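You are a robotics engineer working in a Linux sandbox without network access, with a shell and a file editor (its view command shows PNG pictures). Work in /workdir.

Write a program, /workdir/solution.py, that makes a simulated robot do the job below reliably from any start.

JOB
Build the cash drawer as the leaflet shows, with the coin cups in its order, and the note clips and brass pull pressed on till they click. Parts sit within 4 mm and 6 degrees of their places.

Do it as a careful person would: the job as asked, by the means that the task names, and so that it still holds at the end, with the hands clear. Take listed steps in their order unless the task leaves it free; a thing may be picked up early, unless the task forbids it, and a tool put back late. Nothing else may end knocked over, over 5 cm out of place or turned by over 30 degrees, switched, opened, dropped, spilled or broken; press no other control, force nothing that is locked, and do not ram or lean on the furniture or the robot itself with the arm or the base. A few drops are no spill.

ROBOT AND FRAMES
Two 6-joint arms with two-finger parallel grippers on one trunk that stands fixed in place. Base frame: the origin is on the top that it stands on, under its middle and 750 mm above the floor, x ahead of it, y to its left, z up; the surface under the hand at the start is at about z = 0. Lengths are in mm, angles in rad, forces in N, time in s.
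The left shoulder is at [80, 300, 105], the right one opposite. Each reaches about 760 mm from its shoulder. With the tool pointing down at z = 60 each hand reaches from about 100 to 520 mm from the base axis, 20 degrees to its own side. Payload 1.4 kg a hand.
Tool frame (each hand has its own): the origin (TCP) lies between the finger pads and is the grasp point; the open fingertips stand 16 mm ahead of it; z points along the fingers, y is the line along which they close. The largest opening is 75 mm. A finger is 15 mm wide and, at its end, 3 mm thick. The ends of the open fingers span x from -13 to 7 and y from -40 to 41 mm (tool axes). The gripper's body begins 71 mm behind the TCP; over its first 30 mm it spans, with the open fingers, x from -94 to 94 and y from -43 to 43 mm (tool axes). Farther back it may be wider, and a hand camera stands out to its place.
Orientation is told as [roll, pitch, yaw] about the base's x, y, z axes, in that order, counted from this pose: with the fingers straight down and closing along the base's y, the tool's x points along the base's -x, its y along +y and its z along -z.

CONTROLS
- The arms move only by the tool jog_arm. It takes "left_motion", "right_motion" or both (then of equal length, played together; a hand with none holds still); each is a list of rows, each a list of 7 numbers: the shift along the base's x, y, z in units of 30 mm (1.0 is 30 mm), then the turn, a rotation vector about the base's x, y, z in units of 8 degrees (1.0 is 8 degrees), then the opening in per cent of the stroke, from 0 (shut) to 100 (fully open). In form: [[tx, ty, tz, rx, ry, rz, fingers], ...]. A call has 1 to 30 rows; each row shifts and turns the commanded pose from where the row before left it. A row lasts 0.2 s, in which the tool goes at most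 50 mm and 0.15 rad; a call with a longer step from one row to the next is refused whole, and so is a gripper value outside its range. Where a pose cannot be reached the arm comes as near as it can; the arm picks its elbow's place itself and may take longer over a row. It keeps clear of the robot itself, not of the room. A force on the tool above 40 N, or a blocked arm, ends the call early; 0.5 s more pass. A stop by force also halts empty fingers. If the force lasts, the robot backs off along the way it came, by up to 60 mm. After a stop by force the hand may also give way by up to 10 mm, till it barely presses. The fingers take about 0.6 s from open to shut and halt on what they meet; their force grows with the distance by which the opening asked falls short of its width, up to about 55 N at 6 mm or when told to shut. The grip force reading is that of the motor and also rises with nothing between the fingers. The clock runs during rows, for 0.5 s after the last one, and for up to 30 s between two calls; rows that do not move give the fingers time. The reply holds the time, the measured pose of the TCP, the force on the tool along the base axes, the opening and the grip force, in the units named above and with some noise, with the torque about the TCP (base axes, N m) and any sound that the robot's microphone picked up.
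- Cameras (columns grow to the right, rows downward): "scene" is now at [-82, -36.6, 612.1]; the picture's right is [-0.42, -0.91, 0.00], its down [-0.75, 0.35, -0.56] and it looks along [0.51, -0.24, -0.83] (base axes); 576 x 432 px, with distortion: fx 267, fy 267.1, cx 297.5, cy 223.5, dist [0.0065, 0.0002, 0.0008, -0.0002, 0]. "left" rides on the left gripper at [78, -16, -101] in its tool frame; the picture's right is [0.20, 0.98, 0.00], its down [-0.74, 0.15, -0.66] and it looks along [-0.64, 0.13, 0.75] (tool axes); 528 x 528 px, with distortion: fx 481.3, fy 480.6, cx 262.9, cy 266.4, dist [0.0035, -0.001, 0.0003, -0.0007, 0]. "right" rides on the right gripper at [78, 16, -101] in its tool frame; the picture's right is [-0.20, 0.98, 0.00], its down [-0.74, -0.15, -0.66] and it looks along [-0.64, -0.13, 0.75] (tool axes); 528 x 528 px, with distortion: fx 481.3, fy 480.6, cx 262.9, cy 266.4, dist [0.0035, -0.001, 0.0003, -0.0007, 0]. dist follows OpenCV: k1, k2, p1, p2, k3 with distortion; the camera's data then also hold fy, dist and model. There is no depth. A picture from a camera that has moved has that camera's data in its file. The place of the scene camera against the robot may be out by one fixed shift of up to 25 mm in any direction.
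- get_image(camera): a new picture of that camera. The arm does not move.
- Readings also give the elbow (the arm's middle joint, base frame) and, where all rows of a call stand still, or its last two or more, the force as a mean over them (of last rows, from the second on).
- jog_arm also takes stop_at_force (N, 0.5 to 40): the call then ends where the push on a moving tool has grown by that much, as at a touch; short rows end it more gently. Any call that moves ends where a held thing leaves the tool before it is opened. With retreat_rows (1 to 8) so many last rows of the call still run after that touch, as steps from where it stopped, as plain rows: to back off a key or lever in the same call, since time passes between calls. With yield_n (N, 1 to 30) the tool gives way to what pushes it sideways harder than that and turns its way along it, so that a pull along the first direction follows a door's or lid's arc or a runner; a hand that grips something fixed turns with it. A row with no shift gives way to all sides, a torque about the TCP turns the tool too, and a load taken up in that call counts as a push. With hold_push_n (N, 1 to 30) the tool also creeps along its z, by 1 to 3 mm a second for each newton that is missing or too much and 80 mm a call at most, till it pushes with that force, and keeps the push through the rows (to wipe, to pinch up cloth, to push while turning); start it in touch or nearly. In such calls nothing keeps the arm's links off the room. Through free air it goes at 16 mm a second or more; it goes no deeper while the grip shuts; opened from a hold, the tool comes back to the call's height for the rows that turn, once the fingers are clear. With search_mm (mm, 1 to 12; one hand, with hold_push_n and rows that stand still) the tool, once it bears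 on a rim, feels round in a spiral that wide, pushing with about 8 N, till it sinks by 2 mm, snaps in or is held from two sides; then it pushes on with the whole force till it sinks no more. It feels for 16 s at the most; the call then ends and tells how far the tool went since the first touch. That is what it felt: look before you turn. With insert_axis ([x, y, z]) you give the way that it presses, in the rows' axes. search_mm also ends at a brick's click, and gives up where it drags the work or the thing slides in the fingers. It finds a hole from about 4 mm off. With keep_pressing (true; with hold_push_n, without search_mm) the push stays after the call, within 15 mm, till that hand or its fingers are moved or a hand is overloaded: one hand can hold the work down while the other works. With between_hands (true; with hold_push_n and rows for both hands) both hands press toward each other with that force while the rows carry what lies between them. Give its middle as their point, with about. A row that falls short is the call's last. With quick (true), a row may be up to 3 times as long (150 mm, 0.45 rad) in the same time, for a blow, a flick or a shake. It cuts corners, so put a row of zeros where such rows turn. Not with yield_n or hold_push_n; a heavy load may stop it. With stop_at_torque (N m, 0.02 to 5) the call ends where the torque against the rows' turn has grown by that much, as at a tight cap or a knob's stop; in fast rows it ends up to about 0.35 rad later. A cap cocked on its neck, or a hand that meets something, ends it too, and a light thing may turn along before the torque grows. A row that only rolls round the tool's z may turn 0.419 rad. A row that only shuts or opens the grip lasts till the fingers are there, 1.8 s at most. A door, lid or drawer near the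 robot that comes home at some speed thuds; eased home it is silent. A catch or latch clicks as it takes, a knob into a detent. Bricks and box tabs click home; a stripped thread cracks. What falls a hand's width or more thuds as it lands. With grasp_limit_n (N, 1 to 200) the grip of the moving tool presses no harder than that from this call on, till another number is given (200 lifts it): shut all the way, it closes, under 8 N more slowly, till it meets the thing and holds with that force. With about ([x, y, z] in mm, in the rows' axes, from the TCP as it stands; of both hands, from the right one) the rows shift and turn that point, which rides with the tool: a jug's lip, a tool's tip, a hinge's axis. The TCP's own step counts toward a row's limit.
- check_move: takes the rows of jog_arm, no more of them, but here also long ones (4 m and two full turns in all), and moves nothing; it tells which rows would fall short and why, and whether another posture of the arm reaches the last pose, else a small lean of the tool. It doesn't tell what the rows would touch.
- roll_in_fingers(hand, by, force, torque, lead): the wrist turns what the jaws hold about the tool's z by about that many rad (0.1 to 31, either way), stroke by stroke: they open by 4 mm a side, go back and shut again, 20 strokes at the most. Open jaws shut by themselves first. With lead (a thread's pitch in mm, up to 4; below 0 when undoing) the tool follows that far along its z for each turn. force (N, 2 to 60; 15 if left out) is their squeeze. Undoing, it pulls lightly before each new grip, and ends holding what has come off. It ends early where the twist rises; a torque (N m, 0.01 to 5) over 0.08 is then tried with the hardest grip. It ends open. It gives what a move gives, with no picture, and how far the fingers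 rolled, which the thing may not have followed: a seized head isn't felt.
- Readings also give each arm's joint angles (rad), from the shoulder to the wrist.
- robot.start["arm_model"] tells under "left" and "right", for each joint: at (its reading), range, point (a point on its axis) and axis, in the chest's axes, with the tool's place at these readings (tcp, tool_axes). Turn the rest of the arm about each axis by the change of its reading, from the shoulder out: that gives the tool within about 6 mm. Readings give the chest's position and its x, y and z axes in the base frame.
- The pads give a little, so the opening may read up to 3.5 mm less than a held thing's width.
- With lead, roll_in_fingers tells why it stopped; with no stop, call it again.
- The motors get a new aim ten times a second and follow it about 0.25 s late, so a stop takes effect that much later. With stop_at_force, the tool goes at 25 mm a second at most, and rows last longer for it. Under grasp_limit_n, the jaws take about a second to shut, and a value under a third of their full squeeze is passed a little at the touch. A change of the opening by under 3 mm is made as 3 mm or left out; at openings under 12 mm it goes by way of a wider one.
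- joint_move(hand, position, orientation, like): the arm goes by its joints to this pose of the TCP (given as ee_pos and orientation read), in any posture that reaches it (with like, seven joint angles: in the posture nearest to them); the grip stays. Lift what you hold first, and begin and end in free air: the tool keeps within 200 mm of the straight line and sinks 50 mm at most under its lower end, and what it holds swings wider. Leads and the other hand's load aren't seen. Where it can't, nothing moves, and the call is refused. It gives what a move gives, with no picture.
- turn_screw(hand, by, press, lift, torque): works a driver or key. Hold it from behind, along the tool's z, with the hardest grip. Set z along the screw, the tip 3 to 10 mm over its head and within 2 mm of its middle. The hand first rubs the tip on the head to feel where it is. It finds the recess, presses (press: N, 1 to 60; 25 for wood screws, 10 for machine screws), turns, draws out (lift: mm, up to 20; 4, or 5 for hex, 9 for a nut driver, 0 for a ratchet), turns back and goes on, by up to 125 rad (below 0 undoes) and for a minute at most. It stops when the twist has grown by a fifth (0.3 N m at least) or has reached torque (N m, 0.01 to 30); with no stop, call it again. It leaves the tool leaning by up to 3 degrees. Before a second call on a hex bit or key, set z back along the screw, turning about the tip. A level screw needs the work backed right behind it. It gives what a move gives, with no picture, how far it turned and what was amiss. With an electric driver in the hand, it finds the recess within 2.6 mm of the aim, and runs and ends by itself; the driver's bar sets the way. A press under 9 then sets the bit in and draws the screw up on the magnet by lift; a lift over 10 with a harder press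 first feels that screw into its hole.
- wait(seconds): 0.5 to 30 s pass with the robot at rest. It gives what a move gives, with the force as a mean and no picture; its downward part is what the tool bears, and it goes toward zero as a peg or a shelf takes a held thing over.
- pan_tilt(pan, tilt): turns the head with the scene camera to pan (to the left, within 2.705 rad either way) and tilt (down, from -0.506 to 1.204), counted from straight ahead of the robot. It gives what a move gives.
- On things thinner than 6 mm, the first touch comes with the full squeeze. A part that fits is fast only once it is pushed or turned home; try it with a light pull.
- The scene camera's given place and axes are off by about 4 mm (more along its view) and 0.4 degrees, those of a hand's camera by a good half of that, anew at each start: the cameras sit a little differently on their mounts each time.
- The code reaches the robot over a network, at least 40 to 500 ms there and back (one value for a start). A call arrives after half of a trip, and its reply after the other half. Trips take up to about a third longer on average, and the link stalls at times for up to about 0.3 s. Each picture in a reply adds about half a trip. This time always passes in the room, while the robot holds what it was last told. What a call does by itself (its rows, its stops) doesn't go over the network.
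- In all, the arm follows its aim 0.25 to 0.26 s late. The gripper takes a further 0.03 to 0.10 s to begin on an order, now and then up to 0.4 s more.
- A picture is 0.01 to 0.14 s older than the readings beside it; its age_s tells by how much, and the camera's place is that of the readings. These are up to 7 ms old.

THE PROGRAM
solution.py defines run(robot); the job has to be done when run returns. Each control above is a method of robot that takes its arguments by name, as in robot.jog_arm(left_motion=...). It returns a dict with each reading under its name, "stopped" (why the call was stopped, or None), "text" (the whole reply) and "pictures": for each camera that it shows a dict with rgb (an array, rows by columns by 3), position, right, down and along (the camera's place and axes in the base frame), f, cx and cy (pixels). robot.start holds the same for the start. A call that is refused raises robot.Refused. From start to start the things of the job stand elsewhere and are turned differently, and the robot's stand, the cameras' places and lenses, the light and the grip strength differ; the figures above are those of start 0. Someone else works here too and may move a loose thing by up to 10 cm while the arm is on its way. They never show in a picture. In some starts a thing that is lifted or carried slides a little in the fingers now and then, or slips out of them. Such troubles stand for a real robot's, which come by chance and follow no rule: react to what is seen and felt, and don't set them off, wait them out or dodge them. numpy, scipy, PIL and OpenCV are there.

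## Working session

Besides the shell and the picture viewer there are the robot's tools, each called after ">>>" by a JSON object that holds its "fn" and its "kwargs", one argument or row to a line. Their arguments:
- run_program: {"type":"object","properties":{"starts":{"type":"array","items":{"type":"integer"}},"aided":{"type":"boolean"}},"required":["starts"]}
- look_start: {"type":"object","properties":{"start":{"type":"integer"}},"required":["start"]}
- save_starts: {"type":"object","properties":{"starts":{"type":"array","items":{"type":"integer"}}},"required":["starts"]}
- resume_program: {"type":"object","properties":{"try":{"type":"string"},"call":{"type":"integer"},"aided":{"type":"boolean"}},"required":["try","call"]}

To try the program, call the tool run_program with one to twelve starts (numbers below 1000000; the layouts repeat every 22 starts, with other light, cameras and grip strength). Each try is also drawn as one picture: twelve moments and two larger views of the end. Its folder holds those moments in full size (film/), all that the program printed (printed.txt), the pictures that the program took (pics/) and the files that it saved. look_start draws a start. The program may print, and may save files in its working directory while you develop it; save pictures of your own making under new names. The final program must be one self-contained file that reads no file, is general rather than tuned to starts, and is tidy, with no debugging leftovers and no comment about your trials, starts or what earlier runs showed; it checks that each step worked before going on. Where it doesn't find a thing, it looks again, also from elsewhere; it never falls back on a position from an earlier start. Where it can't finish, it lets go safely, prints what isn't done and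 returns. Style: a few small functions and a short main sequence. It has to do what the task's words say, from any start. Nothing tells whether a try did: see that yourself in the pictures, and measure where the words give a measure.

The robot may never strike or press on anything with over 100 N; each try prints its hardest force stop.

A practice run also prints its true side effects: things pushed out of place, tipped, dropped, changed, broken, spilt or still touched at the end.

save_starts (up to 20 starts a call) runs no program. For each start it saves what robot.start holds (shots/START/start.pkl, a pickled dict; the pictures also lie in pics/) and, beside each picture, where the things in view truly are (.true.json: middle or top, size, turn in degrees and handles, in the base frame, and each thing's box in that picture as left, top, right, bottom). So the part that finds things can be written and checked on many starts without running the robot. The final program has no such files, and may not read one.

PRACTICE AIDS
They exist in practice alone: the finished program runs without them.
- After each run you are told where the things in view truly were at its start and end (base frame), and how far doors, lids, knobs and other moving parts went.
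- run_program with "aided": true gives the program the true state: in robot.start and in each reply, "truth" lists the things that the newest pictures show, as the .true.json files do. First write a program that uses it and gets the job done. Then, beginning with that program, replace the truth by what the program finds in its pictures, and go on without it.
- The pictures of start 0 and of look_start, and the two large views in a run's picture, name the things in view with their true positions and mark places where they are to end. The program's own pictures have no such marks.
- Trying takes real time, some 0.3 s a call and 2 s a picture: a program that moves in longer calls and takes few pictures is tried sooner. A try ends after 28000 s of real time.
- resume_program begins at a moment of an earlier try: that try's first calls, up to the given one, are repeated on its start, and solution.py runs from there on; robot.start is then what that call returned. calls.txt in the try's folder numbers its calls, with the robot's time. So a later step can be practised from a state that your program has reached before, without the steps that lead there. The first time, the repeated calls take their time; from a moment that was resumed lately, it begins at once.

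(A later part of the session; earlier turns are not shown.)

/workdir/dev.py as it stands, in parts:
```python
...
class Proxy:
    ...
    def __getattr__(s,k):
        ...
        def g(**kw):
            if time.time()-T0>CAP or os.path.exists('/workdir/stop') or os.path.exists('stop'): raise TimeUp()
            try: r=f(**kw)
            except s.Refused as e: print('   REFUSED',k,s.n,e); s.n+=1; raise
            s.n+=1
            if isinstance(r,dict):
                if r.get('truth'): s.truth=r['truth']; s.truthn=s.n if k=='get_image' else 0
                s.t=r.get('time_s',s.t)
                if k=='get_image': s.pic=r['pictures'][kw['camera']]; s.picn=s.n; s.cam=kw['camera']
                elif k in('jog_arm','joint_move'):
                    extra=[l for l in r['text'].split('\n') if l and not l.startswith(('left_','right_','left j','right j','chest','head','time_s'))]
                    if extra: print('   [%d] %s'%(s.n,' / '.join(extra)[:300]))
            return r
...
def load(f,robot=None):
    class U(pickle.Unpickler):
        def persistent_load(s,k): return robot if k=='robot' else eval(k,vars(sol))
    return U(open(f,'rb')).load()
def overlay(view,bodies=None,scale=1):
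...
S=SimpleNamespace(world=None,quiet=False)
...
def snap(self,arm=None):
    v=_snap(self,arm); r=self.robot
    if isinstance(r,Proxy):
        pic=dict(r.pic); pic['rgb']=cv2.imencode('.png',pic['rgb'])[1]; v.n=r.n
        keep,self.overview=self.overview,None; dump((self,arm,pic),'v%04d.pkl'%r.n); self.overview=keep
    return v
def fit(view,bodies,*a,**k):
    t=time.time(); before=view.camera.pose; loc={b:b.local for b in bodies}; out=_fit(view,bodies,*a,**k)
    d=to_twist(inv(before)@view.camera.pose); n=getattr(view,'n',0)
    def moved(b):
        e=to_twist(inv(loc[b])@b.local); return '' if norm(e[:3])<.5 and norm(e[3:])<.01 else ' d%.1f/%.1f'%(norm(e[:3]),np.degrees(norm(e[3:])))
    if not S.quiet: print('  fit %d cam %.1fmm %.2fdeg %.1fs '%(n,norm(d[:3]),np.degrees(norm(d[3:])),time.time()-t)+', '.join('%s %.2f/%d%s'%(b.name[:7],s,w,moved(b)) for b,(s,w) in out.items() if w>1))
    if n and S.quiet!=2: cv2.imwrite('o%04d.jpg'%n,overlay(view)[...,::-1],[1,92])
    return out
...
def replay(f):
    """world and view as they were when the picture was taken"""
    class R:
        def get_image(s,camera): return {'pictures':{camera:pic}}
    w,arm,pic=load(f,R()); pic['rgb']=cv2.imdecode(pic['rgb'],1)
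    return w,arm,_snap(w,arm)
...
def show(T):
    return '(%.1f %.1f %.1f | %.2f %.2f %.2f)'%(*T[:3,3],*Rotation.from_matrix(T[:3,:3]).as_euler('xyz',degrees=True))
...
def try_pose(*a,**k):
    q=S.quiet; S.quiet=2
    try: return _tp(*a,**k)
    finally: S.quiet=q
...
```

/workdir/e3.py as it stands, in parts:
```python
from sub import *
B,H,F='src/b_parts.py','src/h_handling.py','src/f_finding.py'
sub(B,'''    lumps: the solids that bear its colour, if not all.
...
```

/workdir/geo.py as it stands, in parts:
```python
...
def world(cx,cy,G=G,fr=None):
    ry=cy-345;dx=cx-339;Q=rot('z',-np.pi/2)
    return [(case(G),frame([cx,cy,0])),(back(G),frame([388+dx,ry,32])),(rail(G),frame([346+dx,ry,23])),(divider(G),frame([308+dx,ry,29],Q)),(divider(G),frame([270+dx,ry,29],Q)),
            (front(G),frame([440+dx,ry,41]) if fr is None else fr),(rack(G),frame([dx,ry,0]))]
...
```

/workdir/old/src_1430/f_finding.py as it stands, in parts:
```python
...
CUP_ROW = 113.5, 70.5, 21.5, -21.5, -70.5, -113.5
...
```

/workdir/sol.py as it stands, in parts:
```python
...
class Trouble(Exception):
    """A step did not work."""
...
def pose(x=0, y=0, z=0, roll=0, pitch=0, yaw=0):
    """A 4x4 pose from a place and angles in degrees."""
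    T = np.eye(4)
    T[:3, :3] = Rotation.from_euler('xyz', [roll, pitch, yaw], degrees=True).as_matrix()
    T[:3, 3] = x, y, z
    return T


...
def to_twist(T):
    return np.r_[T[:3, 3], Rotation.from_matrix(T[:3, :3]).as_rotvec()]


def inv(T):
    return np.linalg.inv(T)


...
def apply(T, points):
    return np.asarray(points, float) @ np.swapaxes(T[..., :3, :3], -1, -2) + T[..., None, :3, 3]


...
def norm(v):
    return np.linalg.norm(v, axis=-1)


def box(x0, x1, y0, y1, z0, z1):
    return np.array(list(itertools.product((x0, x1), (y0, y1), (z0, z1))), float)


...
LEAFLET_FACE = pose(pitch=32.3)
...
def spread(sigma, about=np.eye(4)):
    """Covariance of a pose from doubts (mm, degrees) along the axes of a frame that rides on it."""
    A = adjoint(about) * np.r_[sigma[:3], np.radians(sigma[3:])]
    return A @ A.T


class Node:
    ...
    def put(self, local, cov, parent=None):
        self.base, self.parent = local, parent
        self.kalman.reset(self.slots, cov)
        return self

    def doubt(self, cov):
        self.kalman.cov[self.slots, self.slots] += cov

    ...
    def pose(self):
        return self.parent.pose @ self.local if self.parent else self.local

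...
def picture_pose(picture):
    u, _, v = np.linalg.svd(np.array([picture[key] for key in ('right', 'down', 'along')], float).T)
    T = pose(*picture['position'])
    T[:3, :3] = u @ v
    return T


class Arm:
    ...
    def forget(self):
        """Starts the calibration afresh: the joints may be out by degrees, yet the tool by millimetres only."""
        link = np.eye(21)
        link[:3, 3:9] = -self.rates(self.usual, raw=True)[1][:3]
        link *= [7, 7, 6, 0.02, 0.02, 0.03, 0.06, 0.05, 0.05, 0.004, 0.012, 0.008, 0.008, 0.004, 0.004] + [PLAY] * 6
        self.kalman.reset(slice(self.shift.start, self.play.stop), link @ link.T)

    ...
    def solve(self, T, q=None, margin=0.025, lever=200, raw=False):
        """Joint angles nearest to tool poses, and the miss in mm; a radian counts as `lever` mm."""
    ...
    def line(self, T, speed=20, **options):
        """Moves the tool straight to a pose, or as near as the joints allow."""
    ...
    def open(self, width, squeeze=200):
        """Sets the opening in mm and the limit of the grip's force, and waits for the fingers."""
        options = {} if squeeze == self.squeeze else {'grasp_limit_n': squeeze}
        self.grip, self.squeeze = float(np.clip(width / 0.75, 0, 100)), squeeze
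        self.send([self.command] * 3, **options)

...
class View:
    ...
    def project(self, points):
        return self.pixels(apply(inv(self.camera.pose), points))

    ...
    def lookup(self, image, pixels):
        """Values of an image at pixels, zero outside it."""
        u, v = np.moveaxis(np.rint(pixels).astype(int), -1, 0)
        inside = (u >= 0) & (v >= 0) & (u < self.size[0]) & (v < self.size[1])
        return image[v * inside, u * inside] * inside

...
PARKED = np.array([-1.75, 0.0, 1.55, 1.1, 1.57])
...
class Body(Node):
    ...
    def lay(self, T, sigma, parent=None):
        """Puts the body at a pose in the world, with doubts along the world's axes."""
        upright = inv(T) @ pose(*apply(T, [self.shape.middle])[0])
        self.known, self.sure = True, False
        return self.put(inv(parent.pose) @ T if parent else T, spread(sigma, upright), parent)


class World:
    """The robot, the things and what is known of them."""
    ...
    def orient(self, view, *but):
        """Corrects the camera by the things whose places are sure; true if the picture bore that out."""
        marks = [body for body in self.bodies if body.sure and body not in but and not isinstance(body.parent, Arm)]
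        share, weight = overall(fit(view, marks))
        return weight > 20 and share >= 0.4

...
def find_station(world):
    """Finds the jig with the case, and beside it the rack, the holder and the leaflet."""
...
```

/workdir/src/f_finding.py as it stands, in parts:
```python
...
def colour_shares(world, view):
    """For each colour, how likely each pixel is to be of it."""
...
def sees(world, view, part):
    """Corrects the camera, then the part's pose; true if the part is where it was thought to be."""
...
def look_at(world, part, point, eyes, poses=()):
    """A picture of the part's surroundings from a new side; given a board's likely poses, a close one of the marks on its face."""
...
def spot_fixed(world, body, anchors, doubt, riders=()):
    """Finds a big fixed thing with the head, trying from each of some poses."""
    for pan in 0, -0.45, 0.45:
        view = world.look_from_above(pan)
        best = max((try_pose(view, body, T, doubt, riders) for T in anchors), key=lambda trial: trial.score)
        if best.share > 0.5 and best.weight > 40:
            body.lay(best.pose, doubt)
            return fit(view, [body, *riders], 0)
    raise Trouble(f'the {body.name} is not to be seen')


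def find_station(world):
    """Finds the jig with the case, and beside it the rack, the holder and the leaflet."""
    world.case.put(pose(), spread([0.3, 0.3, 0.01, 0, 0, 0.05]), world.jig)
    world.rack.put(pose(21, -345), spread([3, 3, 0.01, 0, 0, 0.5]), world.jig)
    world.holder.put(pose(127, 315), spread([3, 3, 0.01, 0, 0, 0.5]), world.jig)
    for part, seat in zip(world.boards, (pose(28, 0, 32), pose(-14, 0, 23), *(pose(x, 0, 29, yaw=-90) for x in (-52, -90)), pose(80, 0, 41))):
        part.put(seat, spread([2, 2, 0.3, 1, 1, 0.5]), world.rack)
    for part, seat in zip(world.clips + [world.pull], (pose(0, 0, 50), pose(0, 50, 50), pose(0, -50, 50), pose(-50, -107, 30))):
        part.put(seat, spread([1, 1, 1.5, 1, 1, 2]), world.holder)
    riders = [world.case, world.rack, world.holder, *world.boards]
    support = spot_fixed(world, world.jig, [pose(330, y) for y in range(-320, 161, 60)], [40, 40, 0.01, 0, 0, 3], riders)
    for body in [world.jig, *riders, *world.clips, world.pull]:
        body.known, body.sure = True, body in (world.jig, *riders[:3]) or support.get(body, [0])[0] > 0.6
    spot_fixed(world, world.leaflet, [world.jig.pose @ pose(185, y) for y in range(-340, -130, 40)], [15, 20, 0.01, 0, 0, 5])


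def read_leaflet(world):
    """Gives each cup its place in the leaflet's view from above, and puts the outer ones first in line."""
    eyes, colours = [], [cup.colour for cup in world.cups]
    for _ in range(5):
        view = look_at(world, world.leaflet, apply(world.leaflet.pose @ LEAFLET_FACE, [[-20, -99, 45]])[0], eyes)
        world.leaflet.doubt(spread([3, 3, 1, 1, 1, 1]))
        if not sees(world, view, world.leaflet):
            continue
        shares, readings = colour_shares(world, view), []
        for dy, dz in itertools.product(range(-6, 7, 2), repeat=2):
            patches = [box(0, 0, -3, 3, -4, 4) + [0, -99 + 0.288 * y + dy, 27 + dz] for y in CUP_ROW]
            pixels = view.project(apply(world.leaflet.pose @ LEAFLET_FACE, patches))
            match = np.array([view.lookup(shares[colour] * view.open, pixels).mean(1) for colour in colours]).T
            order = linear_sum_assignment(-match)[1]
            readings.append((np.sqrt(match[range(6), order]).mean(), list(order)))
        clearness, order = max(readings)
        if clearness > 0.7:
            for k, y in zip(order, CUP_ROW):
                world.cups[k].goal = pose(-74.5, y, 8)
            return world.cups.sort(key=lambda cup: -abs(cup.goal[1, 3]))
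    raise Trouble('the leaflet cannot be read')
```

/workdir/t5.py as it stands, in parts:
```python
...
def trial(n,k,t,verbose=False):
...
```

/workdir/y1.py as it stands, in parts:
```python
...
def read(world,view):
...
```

View /workdir/tmp/a.png

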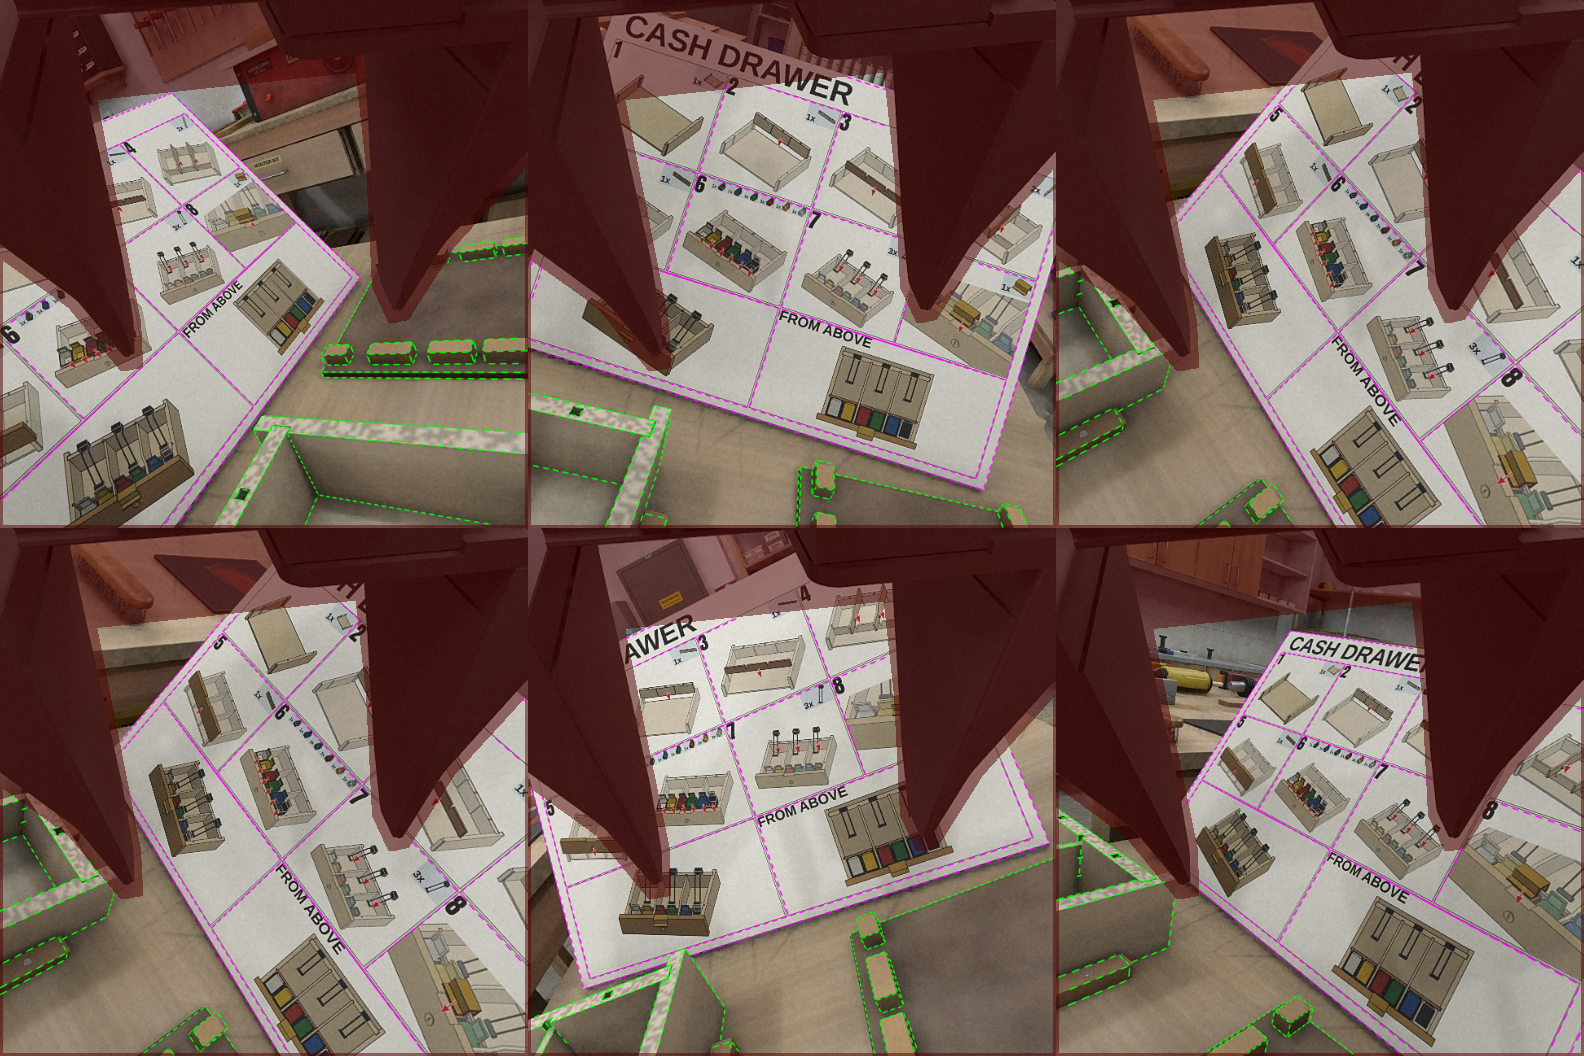

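```bash
cd /workdir; ls runs/054_start220/v00[01]*; head -12 runs/054_start220/log.txt | cut -c1-250; cat > y2.py <<'E'
from dev import *
import json,glob
fs=sorted(glob.glob('runs/054_start220/v00[01]*'))
ims=[]
for own in 0,1:
    w,arm,v=replay(fs[1])
    if own:
        pic=json.load(open('runs/053_start220/pics/012_scene.json')); pic['rgb']=cv2.imread('runs/053_start220/pics/012_scene.png')[...,::-1].copy()
        class R:
            def get_image(s,camera): return {'pictures':{camera:pic}}
        w.robot=R(); v=w.snap()
    w.orient(v)
    ts=[try_pose(v,w.leaflet,w.jig.pose @ pose(185, y),[15, 20, 0.01, 0, 0, 5]) for y in range(-340, -130, 40)]
    for t in ts: print('%.2f %d %.0f'%(t.share,t.weight,t.score),show(inv(w.jig.pose)@t.pose))
    best=max(ts,key=lambda t:t.score); w.leaflet.lay(best.pose,[15, 20, 0.01, 0, 0, 5]); fit(v,[w.leaflet],0); print(show(inv(w.jig.pose)@w.leaflet.pose))
    ims.append(overlay(v,scale=2)[:600,500:])
cv2.imwrite('tmp/a.png',np.hstack(ims)[...,::-1])
E
python y2.py
```

```text
runs/054_start220/v0008.pkl
runs/054_start220/v0010.pkl
runs/054_start220/v0012.pkl
runs/054_start220/v0014.pkl
runs/054_start220/v0016.pkl
runs/054_start220/v0018.pkl
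  fit 8 cam 5.8mm 0.18deg 0.2s jig 0.77/19 d9.2/0.0, case 0.84/42, rack 0.76/9 d0.6/0.0, clip ho 0.81/23 d0.7/0.0, back bo 0.84/9, cross r 0.78/5, divider 0.78/5, divider 0.65/7, oak fro 0.84/23
  fit 10 cam 0.6mm 0.06deg 0.1s jig 0.77/19, case 0.85/43, rack 0.73/10, clip ho 0.77/12, back bo 0.84/13, cross r 0.74/6, divider 0.74/7, divider 0.67/7, oak fro 0.83/23
  fit 10 cam 3.3mm 0.17deg 0.1s leaflet 0.80/82 d7.8/0.1
  fit 12 cam 16.6mm 5.20deg 1.1s jig 0.80/18 d7.3/0.0, case 0.79/143, rack 0.79/48 d0.8/0.0, back bo 0.70/18 d0.6/0.2, divider 0.60/2, divider 0.81/39, oak fro 0.64/6 d0.7/0.3
  fit 14 cam 1.9mm 0.44deg 0.6s jig 0.52/5 d1.7/0.0, case 0.80/99, rack 0.78/82, back bo 0.83/57, cross r 0.83/27 d0.6/0.1, divider 0.85/18, divider 0.75/10, oak fro 0.79/28 d0.7/1.1
  fit 16 cam 0.8mm 0.50deg 0.6s jig 0.81/51, case 0.67/19, rack 0.78/68, back bo 0.85/106, cross r 0.82/94, divider 0.81/57, divider 0.82/61, oak fro 0.83/72 d1.0/0.5
  fit 18 cam 2.1mm 0.29deg 0.5s jig 0.83/56 d0.5/0.0, case 0.80/130, rack 0.72/28, back bo 0.78/15, cross r 0.77/12, divider 0.47/7, divider 0.80/18, oak fro 0.80/26
  fit 20 cam 1.7mm 0.44deg 0.5s jig 0.77/50, case 0.81/69, back bo 0.82/55, cross r 0.84/6, oak fro 0.61/34
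  right b [20.8  -2.83 -7.7 ] d [-0.44 -0.39 -0.4   4.98 -2.11  1.75] k [-0.09  0.63 -0.32 -0.64 -0.2  -0.06] mount [-0.17 -0.31 -1.03 -0.09 -0.12 -0.07]
  fit 24 cam 2.7mm 2.32deg 2.4s jig 0.78/31 d1.0/0.0, case 0.66/31, clip ho 0.79/66 d0.6/0.1
  fit 26 cam 3.8mm 0.73deg 0.6s jig 0.79/66, case 0.83/112, rack 0.76/1, back bo 0.80/18, cross r 0.71/5, divider 0.45/2, oak fro 0.81/20
  fit 28 cam 2.0mm 0.25deg 0.5s jig 0.82/53, case 0.81/108, rack 0.77/9, clip ho 0.66/6 d0.8/0.0, back bo 0.83/7, cross r 0.82/5, divider 0.82/5, divider 0.83/5, oak fro 0.80/8
  fit 0 cam 0.6mm 0.06deg 0.1s jig 0.77/19, case 0.85/43, rack 0.73/10, clip ho 0.77/12, back bo 0.84/13, cross r 0.74/6, divider 0.74/7, divider 0.67/7, oak fro 0.83/23
0.75 75 30 (172.1 -324.1 0.0 | 0.00 0.00 -4.65)
0.81 83 38 (175.7 -230.9 0.0 | 0.00 0.00 -5.98)
0.81 82 38 (176.7 -220.0 0.0 | 0.00 0.00 -5.90)
0.81 84 39 (177.5 -208.9 0.0 | 0.00 0.00 -5.87)
0.81 82 37 (178.4 -198.0 0.0 | 0.00 0.00 -5.76)
0.81 82 38 (179.3 -187.0 0.0 | 0.00 0.00 -5.72)
  fit 0 cam 2.0mm 0.16deg 0.0s leaflet 0.81/82 d2.9/0.0
(174.4 -207.7 0.0 | 0.00 0.00 -5.96)
  fit 0 cam 1.0mm 0.07deg 0.1s jig 0.76/20, case 0.84/42, rack 0.74/9, clip ho 0.77/12, back bo 0.84/10, cross r 0.77/5, divider 0.68/6, divider 0.65/7, oak fro 0.84/23
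0.74 75 30 (172.0 -324.8 0.0 | 0.00 0.00 -4.61)
0.80 80 36 (176.0 -230.9 0.0 | 0.00 0.00 -6.03)
0.80 80 36 (177.0 -219.9 0.0 | 0.00 0.00 -5.98)
0.80 79 36 (178.1 -209.2 0.0 | 0.00 0.00 -5.88)
0.80 81 37 (179.1 -197.9 0.0 | 0.00 0.00 -5.87)
0.71 99 36 (184.3 -120.0 -0.0 | 0.00 0.00 -4.57)
  fit 0 cam 3.4mm 0.16deg 0.0s leaflet 0.80/80 d7.7/0.1
(175.1 -207.4 0.0 | 0.00 0.00 -6.04)
```

View /workdir/tmp/a.png

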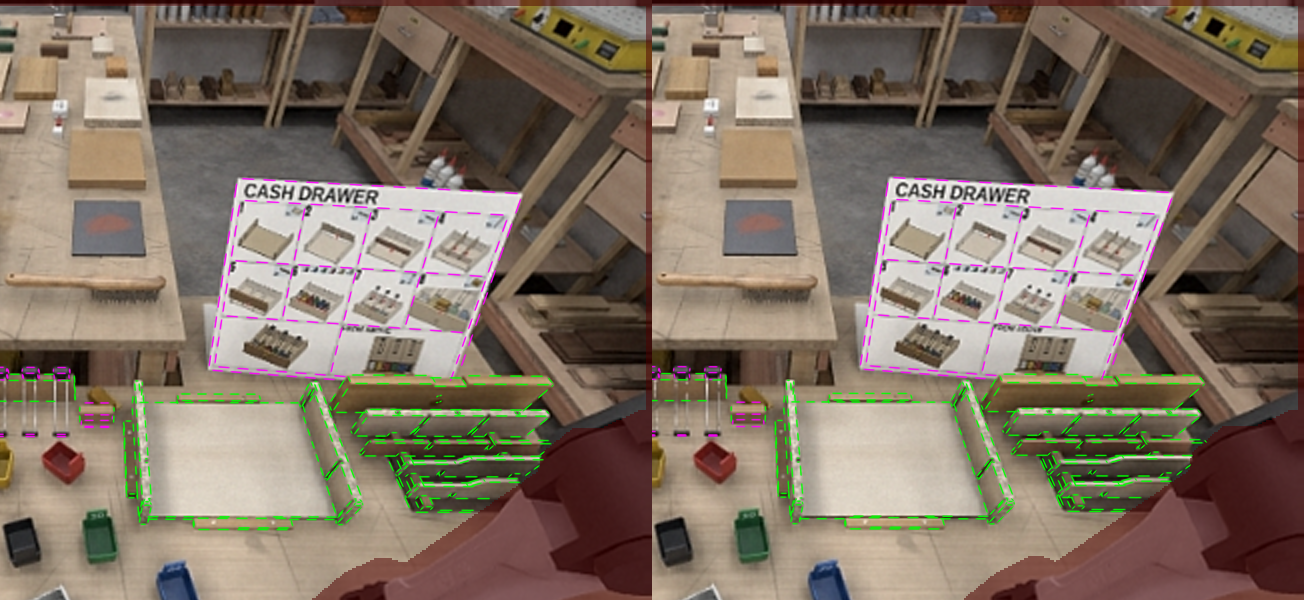

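```bash
cd /workdir; for d in runs/0[0-3]*_start* runs/054*; do [ -s $d/log.txt ] && grep -H "^LEAFLET" $d/log.txt; done | sed 's/runs.//; s/.log.txt:LEAFLET//' | tail -40; ls runs/*/v0010.pkl | wc -l; ls -d shots/* | wc -l; ls runs | head -100 | tr '\n' ' '
```

```text
029_start5 ['white', 'yellow', 'red', 'green', 'blue', 'black'] [292]
030_start18 ['white', 'yellow', 'red', 'green', 'blue', 'black'] [1029]
030_start8 ['white', 'yellow', 'red', 'green', 'blue', 'black'] [775]
054_start220 ['white', 'yellow', 'red', 'green', 'blue', 'black'] [423]
25
20
002_start1 003_start3 004_start3 005_start3 006_start1 007_start0 007_start3 008_start3 009_start3 010_start3 011_start3 012_start3 013_start3 014_start0 014_start3 015_start0 016_start0 017_start0 018_start0 019_start0 020_start0 021_start0 022_start0 023_start0 024_start0 025_start0 025_start1 025_start11 025_start12 025_start13 025_start14 025_start17 025_start18 025_start2 025_start6 026_start1 026_start13 026_start6 026_start7 026_start8 027_start0 027_start3 027_start5 027_start6 028_start5 029_start3 029_start5 030_start1 030_start11 030_start14 030_start18 030_start2 030_start3 030_start6 030_start8 031_start5 032_start5 033_start18 034_start18 035_start23 035_start24 035_start25 035_start28 035_start30 035_start33 035_start34 035_start36 035_start4 035_start40 036_start3 037_start3 038_start25 038_start44 038_start51 038_start53 038_start54 038_start57 038_start59 038_start60 038_start61 038_start63 038_start64 039_start60 040_start60 041_start0 041_start1 041_start12 041_start13 041_start2 041_start3 041_start30 041_start4 041_start5 041_start6 041_start7 041_start8 042_start8 043_start8 044_start8 045_start0 
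```

```bash
cd /workdir; cat fake.py | head -30; cat > y3.py <<'E'
from dev import *
import json,glob,dev
S.quiet=2
start=pickle.load(open('shots/0/start.pkl','rb'))
def pics(d):
    out=[]
    for f in sorted(glob.glob(d+'/pics/0*_scene.png'))[1:3]:
        try:
            pic=json.load(open(f[:-3]+'json')); pic['rgb']=cv2.imread(f)[...,::-1].copy(); out.append(pic)
        except Exception: pass
    return out
class R:
    def __init__(s,p): s.start=start; s.p=p
    def get_image(s,camera): return {'pictures':{camera:s.p.pop(0) if len(s.p)>1 else s.p[0]}}
    def pan_tilt(s,**k): pass
_tp=sol.try_pose; TR=[]
def tp(v,b,*a,**k):
    t=_tp(v,b,*a,**k)
    if b.name=='leaflet': TR.append((t,v))
    return t
sol.try_pose=tp
if __name__=='__main__':
  for d in sorted(glob.glob('runs/053*')+glob.glob('runs/025*')+glob.glob('runs/030*')+glob.glob('runs/054*0')):
    p=pics(d)
    if len(p)<2 or abs(p[0]['along'][1])>.05: continue
    w=World(R(p)); TR.clear()
    for a in w.arms: a.q=np.r_[PARKED,0]
    sol.find_station(w); L=w.leaflet.pose; v=TR[-1][1]
    print(d[5:],show(inv(w.jig.pose)@L),'jig %.0f %.0f'%tuple(w.jig.pose[:2,3]),' '.join('%+.0f:%.2f/%d'%((inv(L)@t.pose)[1,3],t.share,t.weight) for t,_ in TR))
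E
python y3.py
```

```text
"""kinematic stand-in for the robot: no contact, blank pictures"""
from dev import *
import json,dev
class Fake:
    Refused=type('Refused',(Exception,),{})
    def __init__(s,n):
        s.start=pickle.load(open(f'/workdir/shots/{n}/start.pkl','rb'))
        s.start['truth']=json.load(open(f'/workdir/shots/{n}/pics/000_scene.true.json'))['things']
        k=Filter(); s.arms={h:Arm(s,h,k) for h in('left','right')}; s.T={h:a.forward(a.q,True) for h,a in s.arms.items()}; s.t=0; s.pics=0
        s.held={h:0 for h in s.arms}
    def reply(s):
        r=dict(stopped=None,text='',time_s=s.t)
        for h,a in s.arms.items():
            T=a.forward(a.q,True); r[h+'_ee_pos']=T[:3,3]; r[h+'_orientation']=Rotation.from_matrix((T@TOOL_DOWN)[:3,:3]).as_euler('xyz')
            r[h+'_joint angles']=np.insert(a.q,2,0); r[h+'_grip_width']=a.width; r[h+'_wrist_force']=[0,0,0]
        return r
    def jog_arm(s,left_motion=None,right_motion=None,**kw):
        for h,rows in(('left',left_motion),('right',right_motion)):
            if rows is None: continue
            a=s.arms[h]; assert len(rows)<=30
            for row in np.array(rows):
                assert norm(row[:3])*30<=50 and np.radians(norm(row[3:6])*8)<=.15,row
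                s.T[h][:3,3]+=row[:3]*30; s.T[h][:3,:3]=Rotation.from_rotvec(row[3:6]*8,degrees=True).as_matrix()@s.T[h][:3,:3]
                a.command=a.solve(s.T[h],a.command,margin=0,raw=True)[0]; a.q=np.clip(a.q,a.command-a.lags[1],a.command-a.lags[2]); s.floor(h,a); a.width=max(row[6]*.75,s.held[h]); s.t+=.2
        s.t+=.8; return s.reply()
    def floor(s,h,a):
        w=dev.S.world; b=w and [x for x in w.arms if x.side==h][0]
        if b and b.load and sys._getframe(1).f_back and b.load.goal is not None:
            d=inv(w.case.pose@b.load.goal)@a.forward(a.q,True)@b.load.local
            if d[2,3]<0 and norm(d[:2,3])<10: a.q=a.solve(pose(z=-d[2,3])@a.forward(a.q,True),a.q,raw=True)[0]
053_start220 (183.5 -112.9 -0.0 | 0.00 0.00 -4.57) jig 344 -213 -208:0.75/82 -116:0.80/79 -105:0.80/80 -94:0.80/79 -83:0.80/79 -5:0.72/98
053_start223 (181.3 -243.8 0.0 | 0.00 0.00 0.40) jig 336 -13 -113:0.72/98 -18:0.79/97 -7:0.79/97 +4:0.79/98 +15:0.79/98 +91:0.70/112
053_start224 (185.5 -208.1 0.0 | 0.00 0.00 -2.54) jig 338 -18 -114:0.72/95 -103:0.73/99 -10:0.78/113 +1:0.78/112 +12:0.78/112 +23:0.78/112
053_start225 (174.0 -257.3 0.0 | 0.00 0.00 3.54) jig 347 -205 -29:0.77/83 -19:0.77/84 -8:0.78/83 +3:0.77/83 +14:0.78/86 +107:0.67/99
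053_start227 (195.1 -251.9 0.0 | 0.00 0.00 -2.00) jig 336 85 -97:0.70/132 -9:0.79/132 +2:0.79/131 +13:0.79/132 +24:0.79/132 +124:0.58/136
053_start230 (163.9 -213.1 -0.0 | 0.00 0.00 0.07) jig 333 -166 -112:0.73/99 -23:0.80/129 -12:0.80/129 -1:0.80/129 +10:0.79/129 +89:0.68/134
053_start232 (158.4 -249.1 0.0 | 0.00 0.00 0.90) jig 341 -268 -27:0.74/99 -16:0.74/100 -5:0.74/101 +5:0.74/100 +16:0.74/99 +104:0.63/97
053_start233 (175.1 -272.3 0.0 | 0.00 0.00 2.64) jig 335 -263 -20:0.76/101 -9:0.76/101 +2:0.76/102 +13:0.76/102 +107:0.63/106 +118:0.63/106
053_start236 (197.0 -283.6 0.0 | 0.00 0.00 2.47) jig 341 -110 -15:0.80/83 -4:0.80/84 +7:0.80/84 +18:0.80/83 +115:0.67/99 +126:0.66/99
053_start237 (174.5 -268.8 0.0 | 0.00 0.00 -0.58) jig 344 -163 -17:0.79/96 -6:0.79/98 +5:0.79/98 +16:0.79/98 +110:0.67/97 +121:0.68/99
053_start238 (182.6 -282.4 0.0 | 0.00 0.00 3.52) jig 340 -218 -12:0.78/117 -1:0.78/116 +9:0.78/116 +20:0.78/115 +102:0.66/117 +113:0.66/117
054_start220 (184.2 -110.9 -0.0 | 0.00 0.00 -4.91) jig 344 -213 -211:0.75/75 -118:0.81/83 -107:0.81/82 -96:0.80/82 -85:0.81/82 -5:0.73/100
054_start90 (168.1 -248.9 0.0 | 0.00 0.00 1.67) jig 294 -166 -99:0.69/101 -11:0.77/118 +0:0.77/115 +11:0.77/116 +22:0.77/116 +113:0.65/137
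```

```bash
cd /workdir; python - <<'E'
f='src/f_finding.py'; s=open(f).read()
s=s.replace("""        best = max((try_pose(view, body, T, doubt, riders) for T in anchors), key=lambda trial: trial.score)
""","""        best = max((try_pose(view, body, T, doubt, riders) for T in anchors), key=lambda trial: (trial.share - 0.6) * trial.weight)
""")
s=s.replace("""def find_station(world):""","""def spot_leaflet(world):
    spot_fixed(world, world.leaflet, [world.jig.pose @ pose(185, y) for y in range(-340, -130, 40)], [15, 20, 0.01, 0, 0, 5])


def find_station(world):""")
s=s.replace("""    spot_fixed(world, world.leaflet, [world.jig.pose @ pose(185, y) for y in range(-340, -130, 40)], [15, 20, 0.01, 0, 0, 5])


def read_leaflet""","""    spot_leaflet(world)


def read_leaflet""")
s=s[:s.index('def read_leaflet')]+'''def cup_order(world, view):
    """The cups as the leaflet's view from above shows them; none unless at least five of them show clearly."""
    shares, readings = colour_shares(world, view), []
    images = [(shares[cup.colour] + shares['brass'] * (cup.colour == 'yellow')) * view.open for cup in world.cups]
    for dy, dz in itertools.product(range(-8, 9, 2), repeat=2):
        patches = [box(0, 0, -3, 3, -4, 4) + [0, -101 + 0.288 * y + dy, 29 + dz] for y in CUP_ROW]
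        pixels = view.project(apply(world.leaflet.pose @ LEAFLET_FACE, patches))
        match = np.array([view.lookup(image, pixels).mean(1) for image in images]).T
        order = linear_sum_assignment(-match)[1]
        readings.append((np.sort(match[range(6), order]), order))
    clearness, order = max(readings, key=lambda reading: reading[0].sum())
    return [world.cups[k] for k in order if clearness[1] > 0.4]


def read_leaflet(world):
    """Gives each cup its place, and puts the outer ones first in line."""
    for _ in range(4):
        eyes = []
        for _ in range(3):
            with suppress(Trouble):
                view = look_at(world, world.leaflet, apply(world.leaflet.pose @ LEAFLET_FACE, [[-20, -99, 45]])[0], eyes)
                world.leaflet.doubt(spread([3, 3, 1, 1, 1, 1]))
                cups = cup_order(world, view) if sees(world, view, world.leaflet) else []
                for cup, y in zip(cups, CUP_ROW):
                    cup.goal = pose(-74.5, y, 8)
                if cups:
                    return world.cups.sort(key=lambda cup: -abs(cup.goal[1, 3]))
        spot_leaflet(world)
    raise Trouble('the leaflet cannot be read')
'''
open(f,'w').write(s)
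E
python build.py; cat build.py; cat > y4.py <<'E'
from y3 import *
ims=[]
for d in sorted(glob.glob('runs/053*')):
    w=World(R(pics(d))); TR.clear()
    for a in w.arms: a.q=np.r_[PARKED,0]
    sol.find_station(w); print(d[5:],show(inv(w.jig.pose)@w.leaflet.pose),'jig %.0f %.0f'%tuple(w.jig.pose[:2,3]))
    for b in w.boards: b.put(b.goal,spread([.5,.5,.2,.1,.1,.1]),w.case); b.sure=True
    tgt=apply(w.leaflet.pose @ LEAFLET_FACE, [[-20, -99, 45]])[0]; prev={}
    for f in sorted(glob.glob(d+'/pics/*t.json'),key=lambda f:int(f.split('/')[-1].split('_')[0])):
        pic=json.load(open(f)); side=f[:-5].split('_')[-1]; n=int(f.split('/')[-1].split('_')[0]); to=tgt-pic['position']
        if not(n>100 and 300<norm(to)<700 and to@pic['along']/norm(to)>.85 and (cv2.imread(f[:-4]+'png').min(2)>140).mean()>.17): continue
        pic['rgb']=cv2.imread(f[:-4]+'png')[...,::-1].copy(); w.robot=R([pic]); arm=w.arms[side=='right']
        arm.mount=arm.mount; arm.q=arm.solve(picture_pose(pic)@inv(arm.mount),raw=True,margin=-.2)[0]; arm.width=75; arm.forget()
        v=w.snap(arm); w.leaflet.doubt(spread([3,3,1,1,1,1])); fit(v,[w.leaflet,w.rack,w.case]); ok=sees(w,v,w.leaflet)
        ls=sol.linear_sum_assignment; M=[]
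        sol.linear_sum_assignment=lambda m:(M.append(-m[ls(m)]),ls(m))[1]
        o=sol.cup_order(w,v); sol.linear_sum_assignment=ls; k=np.argmax([m.sum() for m in M])
        print('  ',n,side,ok,''.join(c.colour[:3]+' ' for c in o),M[k],k//9*2-8,k%9*2-8,'pitch %.1f'%np.degrees(to_twist(w.leaflet.pose@pose(yaw=0))[4]))
        arm.q=np.r_[PARKED,0]
E
python y4.py
```

```text
import glob,sys
src=''.join(open(f).read() for f in sorted(glob.glob('/workdir/src/*.py')))
open('/workdir/sol.py','w').write(src)
if len(sys.argv)>1: open('/workdir/solution.py','w').write(src)
053_start220 (175.4 -207.3 0.0 | 0.00 0.00 -5.96) jig 344 -212
   143 right True  [0.   0.   0.   0.   0.   0.43] -8 -8 pitch 0.3
   148 right True  [0. 0. 0. 0. 0. 0.] -8 -8 pitch 0.4
   150 right True  [0. 0. 0. 0. 0. 0.] -8 -8 pitch 0.3
   168 right True  [0. 0. 0. 0. 0. 0.] -8 -8 pitch 0.3
   353 right True whi yel red gre blu bla  [0.76 0.98 1.   0.98 1.   0.83] 0 0 pitch -3.1
   355 right True whi yel red gre blu bla  [0.88 1.   1.   0.99 1.   0.89] 0 0 pitch -1.6
   357 right True whi yel red gre blu bla  [0.85 1.   1.   0.99 1.   0.  ] 0 2 pitch -3.1
   359 right True whi yel red gre blu bla  [0.89 1.   1.   1.   0.75 0.47] 0 0 pitch -3.2
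   361 right True whi yel red gre blu bla  [0.89 1.   1.   1.   1.   0.93] 0 0 pitch -3.0
053_start223 (181.4 -243.7 0.0 | 0.00 0.00 0.38) jig 336 -17
   393 right True whi yel red gre blu bla  [0.93 1.   1.   1.   1.   0.93] 0 0 pitch -3.8
   410 left True bla whi yel red gre blu  [0.   0.63 0.94 0.99 0.88 0.98] 8 -2 pitch -3.8
   412 left True  [0.   0.39 0.99 0.99 0.99 0.5 ] 8 0 pitch -3.8
   424 left False  [0. 0. 0. 0. 0. 0.] -8 -8 pitch -3.8
   426 left False  [0. 0. 0. 0. 0. 0.] -8 -8 pitch -3.9
   431 left True  [0.85 1.   0.   0.   0.   0.  ] -6 2 pitch -3.9
   449 left False  [0. 0. 0. 0. 0. 0.] -8 -8 pitch -3.9
   451 left False  [0. 0. 0. 0. 0. 0.] -8 -8 pitch -3.9
   470 left False  [0. 0. 0. 0. 0. 0.] -8 -8 pitch -6.0
   491 left True  [0.01 0.81 0.94 0.24 0.   0.  ] 6 2 pitch -6.3
   493 left True  [0.77 0.89 0.   0.   0.   0.  ] -6 0 pitch -6.3
   520 left True  [0.12 0.   0.   0.   0.   0.  ] 8 -2 pitch -6.2
   539 left False  [0. 0. 0. 0. 0. 0.] -8 -8 pitch -6.7
   541 left False  [0. 0. 0. 0. 0. 0.] -8 -8 pitch -6.7
   563 left False  [0. 0. 0. 0. 0. 0.] -8 -8 pitch -6.5
   620 left True  [0. 0. 0. 0. 0. 0.] -8 -8 pitch -2.7
   622 left True  [0. 0. 0. 0. 0. 0.] -8 -8 pitch -2.3
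   646 left True  [0. 0. 0. 0. 0. 0.] -8 -8 pitch -2.4
053_start224 (185.5 -208.1 0.0 | 0.00 0.00 -2.54) jig 338 -18
   134 right True  [0. 0. 0. 0. 0. 0.] 8 -8 pitch -0.0
   327 right True  [0. 0. 0. 0. 0. 0.] -8 -8 pitch -0.6
   416 right True whi yel red gre blu bla  [0.94 1.   1.   0.99 1.   0.49] -2 0 pitch -1.4
   601 left True  [0.   0.   0.   0.01 0.   0.  ] 8 8 pitch -1.2
   603 left True  [0.   0.   0.   0.01 0.05 0.  ] 4 -8 pitch -1.1
053_start225 (174.0 -257.3 0.0 | 0.00 0.00 3.54) jig 347 -205
   301 right True  [0. 0. 0. 0. 0. 0.] -8 -8 pitch 0.4
   347 right True whi yel red gre blu bla  [0.8  0.98 0.99 0.99 1.   0.84] -2 0 pitch -3.2
053_start227 (195.1 -251.9 0.0 | 0.00 0.00 -2.00) jig 336 85
   175 left True  [0.01 0.   0.01 0.   0.97 0.01] 4 8 pitch -1.3
   177 left True  [0.01 0.98 0.   0.01 0.01 0.  ] 0 -4 pitch -1.0
   183 left True  [0.01 0.   0.97 0.01 0.   0.  ] 8 8 pitch -0.4
   185 left True  [0.   0.02 0.98 0.01 0.   0.  ] -4 8 pitch -1.2
   187 left True  [0.99 0.   0.   0.   0.02 0.01] 8 2 pitch -1.1
   189 left True  [0.   0.01 0.04 0.02 0.97 0.  ] -6 6 pitch -0.9
   191 left True  [0.05 0.   0.01 0.   0.01 0.98] 2 -6 pitch -1.1
   194 left True  [0.   0.02 0.01 0.01 0.   0.98] -6 2 pitch -0.8
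   196 left True  [0.   0.   0.   0.98 0.01 0.06] -6 -4 pitch -1.7
   201 left True  [0.73 0.   0.   0.01 0.75 0.3 ] -8 8 pitch -0.5
   428 right True whi yel red gre blu bla  [0.93 1.   1.   1.   1.   0.91] 0 0 pitch -2.7
   635 left True  [0. 0. 0. 0. 0. 0.] -8 -8 pitch -4.7
   809 left False  [0.   0.65 0.   0.   0.   0.  ] -4 -4 pitch -5.5
   818 left True  [0.05 0.   0.   0.   0.   0.  ] 8 -8 pitch -5.5
   830 left False  [0. 0. 0. 0. 0. 0.] -8 -8 pitch -5.5
   851 left False  [0.01 0.62 0.   0.   0.   0.  ] -2 2 pitch -5.0
053_start230 (163.9 -213.1 -0.0 | 0.00 0.00 0.07) jig 333 -166
   156 right True  [0.88 0.07 0.   0.   0.   0.  ] 4 -8 pitch -0.2
   411 right True whi yel red gre blu bla  [0.89 0.96 0.99 1.   1.   0.84] -2 0 pitch -3.2
   467 left True  [0. 0. 0. 0. 0. 0.] 8 -8 pitch -4.4
   469 left True  [0. 0. 0. 0. 0. 0.] -8 -8 pitch -4.5
053_start232 (158.4 -249.1 0.0 | 0.00 0.00 0.90) jig 341 -268
   148 right True  [0.19 0.   0.81 0.   0.01 0.  ] 8 -8 pitch -1.4
   151 right True  [0.   0.77 0.01 0.   0.23 0.  ] -8 -2 pitch -2.1
   154 right True  [0.   0.81 0.   0.   0.01 0.27] -8 -6 pitch -1.9
   156 right True  [0.   0.   0.   0.28 0.01 0.75] -2 0 pitch -2.7
   158 right True  [0.   0.   0.   0.27 0.01 0.75] 2 -6 pitch -2.5
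   160 right True  [0.   0.   0.01 0.78 0.   0.27] -8 -4 pitch -1.8
   162 right True  [0.   0.   0.01 0.29 0.76 0.  ] -6 -6 pitch -1.3
   164 right True  [0.   0.   0.   0.82 0.01 0.24] -4 -4 pitch -0.4
   167 right True  [0.   0.   0.85 0.   0.01 0.19] -8 -2 pitch 0.2
   169 right True  [0.73 0.   0.39 0.01 0.   0.  ] -2 6 pitch -0.9
   171 right True  [0.   0.   0.   0.74 0.01 0.37] -8 -2 pitch -1.4
   176 right True  [0.   0.   0.01 0.   0.   0.35] -8 -6 pitch -1.4
   392 right True whi yel red gre blu bla  [0.9  0.98 0.99 0.98 0.99 0.68] 0 2 pitch -2.5
053_start233 (175.2 -272.3 0.0 | 0.00 0.00 2.66) jig 335 -267
   112 left True  [0. 0. 0. 0. 0. 0.] -8 -8 pitch -0.0
   145 right True  [0.   0.   0.   0.   0.   0.07] -8 -8 pitch -0.7
   148 right True  [0. 0. 0. 0. 0. 0.] -8 -8 pitch -1.1
   153 right True  [0.   0.   0.   0.   0.   0.01] -6 -8 pitch -1.4
   155 right True  [0. 0. 0. 0. 0. 0.] -8 -8 pitch -1.4
   157 right True  [0.   0.   0.   0.   0.07 0.43] -6 -8 pitch -0.8
   159 right True  [0.   0.   0.   0.   0.   0.01] -8 4 pitch -1.0
   161 right False  [0.18 0.01 0.85 0.   0.   0.  ] 0 8 pitch -1.7
   164 right True  [0.93 0.01 0.08 0.   0.   0.  ] 0 -2 pitch -9.3
   166 right False  [0.1  0.01 0.   0.   0.   0.92] 4 -2 pitch -8.8
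   168 right False  [0.   0.09 0.   0.01 0.93 0.  ] -4 -2 pitch -6.8
   173 right True  [0. 0. 0. 0. 0. 0.] -8 -8 pitch -1.9
   405 right True whi yel red gre blu bla  [0.93 0.98 0.99 0.98 0.98 0.79] 2 2 pitch -2.0
053_start236 (197.0 -283.6 0.0 | 0.00 0.00 2.47) jig 341 -110
   363 right True whi yel red gre blu bla  [0.92 1.   1.   0.99 1.   0.63] -2 0 pitch -1.7
   501 left False  [0. 0. 0. 0. 0. 0.] -8 -8 pitch -1.3
   503 left False  [0. 0. 0. 0. 0. 0.] -8 -8 pitch -1.4
   519 left False  [0. 0. 0. 0. 0. 0.] -8 -8 pitch -1.4
   524 left False  [0. 0. 0. 0. 0. 0.] -8 -8 pitch -0.6
   541 left False  [0. 0. 0. 0. 0. 0.] -8 -8 pitch 1.5
   543 left True  [0. 0. 0. 0. 0. 0.] -8 -8 pitch 5.2
   552 left False  [0. 0. 0. 0. 0. 0.] -8 -8 pitch 5.2
   555 left True  [0. 0. 0. 0. 0. 0.] -8 -8 pitch 2.5
   572 left False  [0. 0. 0. 0. 0. 0.] -8 -8 pitch 2.6
053_start237 (174.5 -268.8 0.0 | 0.00 0.00 -0.57) jig 344 -166
   361 right True whi yel red gre blu bla  [0.86 0.97 1.   1.   1.   0.95] -2 0 pitch -3.0
   452 left True  [0.   0.   0.   0.   0.   0.23] -6 -8 pitch -3.1
   454 left True  [0.   0.   0.   0.   0.   0.24] -8 -8 pitch -3.2
053_start238 (182.6 -282.5 0.0 | 0.00 0.00 3.51) jig 340 -220
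   167 right True  [0.   0.05 0.   0.   0.   0.  ] -8 -4 pitch 0.0
   204 right True  [0. 0. 0. 0. 0. 0.] -8 -8 pitch -1.7
   207 right True  [0.16 0.71 0.51 0.71 0.39 0.29] 2 0 pitch -3.1
   242 right True  [0.   0.01 0.   0.01 0.95 0.03] -8 0 pitch -2.7
   244 right True  [0.   0.   0.01 0.   0.94 0.03] 8 -4 pitch -2.0
   250 right True  [0.95 0.   0.01 0.   0.02 0.  ] 2 -6 pitch -1.2
   252 right True  [0.   0.02 0.   0.   0.01 0.94] -4 -4 pitch -0.6
   254 right True  [0.   0.   0.03 0.94 0.01 0.01] -8 4 pitch 0.1
   269 right True  [0. 0. 0. 0. 0. 0.] -8 -8 pitch 0.3
   443 right True whi yel red gre blu bla  [0.93 0.99 1.   1.   1.   0.73] 0 0 pitch -1.6
   500 left True  [0. 0. 0. 0. 0. 0.] -8 -8 pitch -1.3
   502 left True  [0. 0. 0. 0. 0. 0.] -8 -8 pitch -1.3
```

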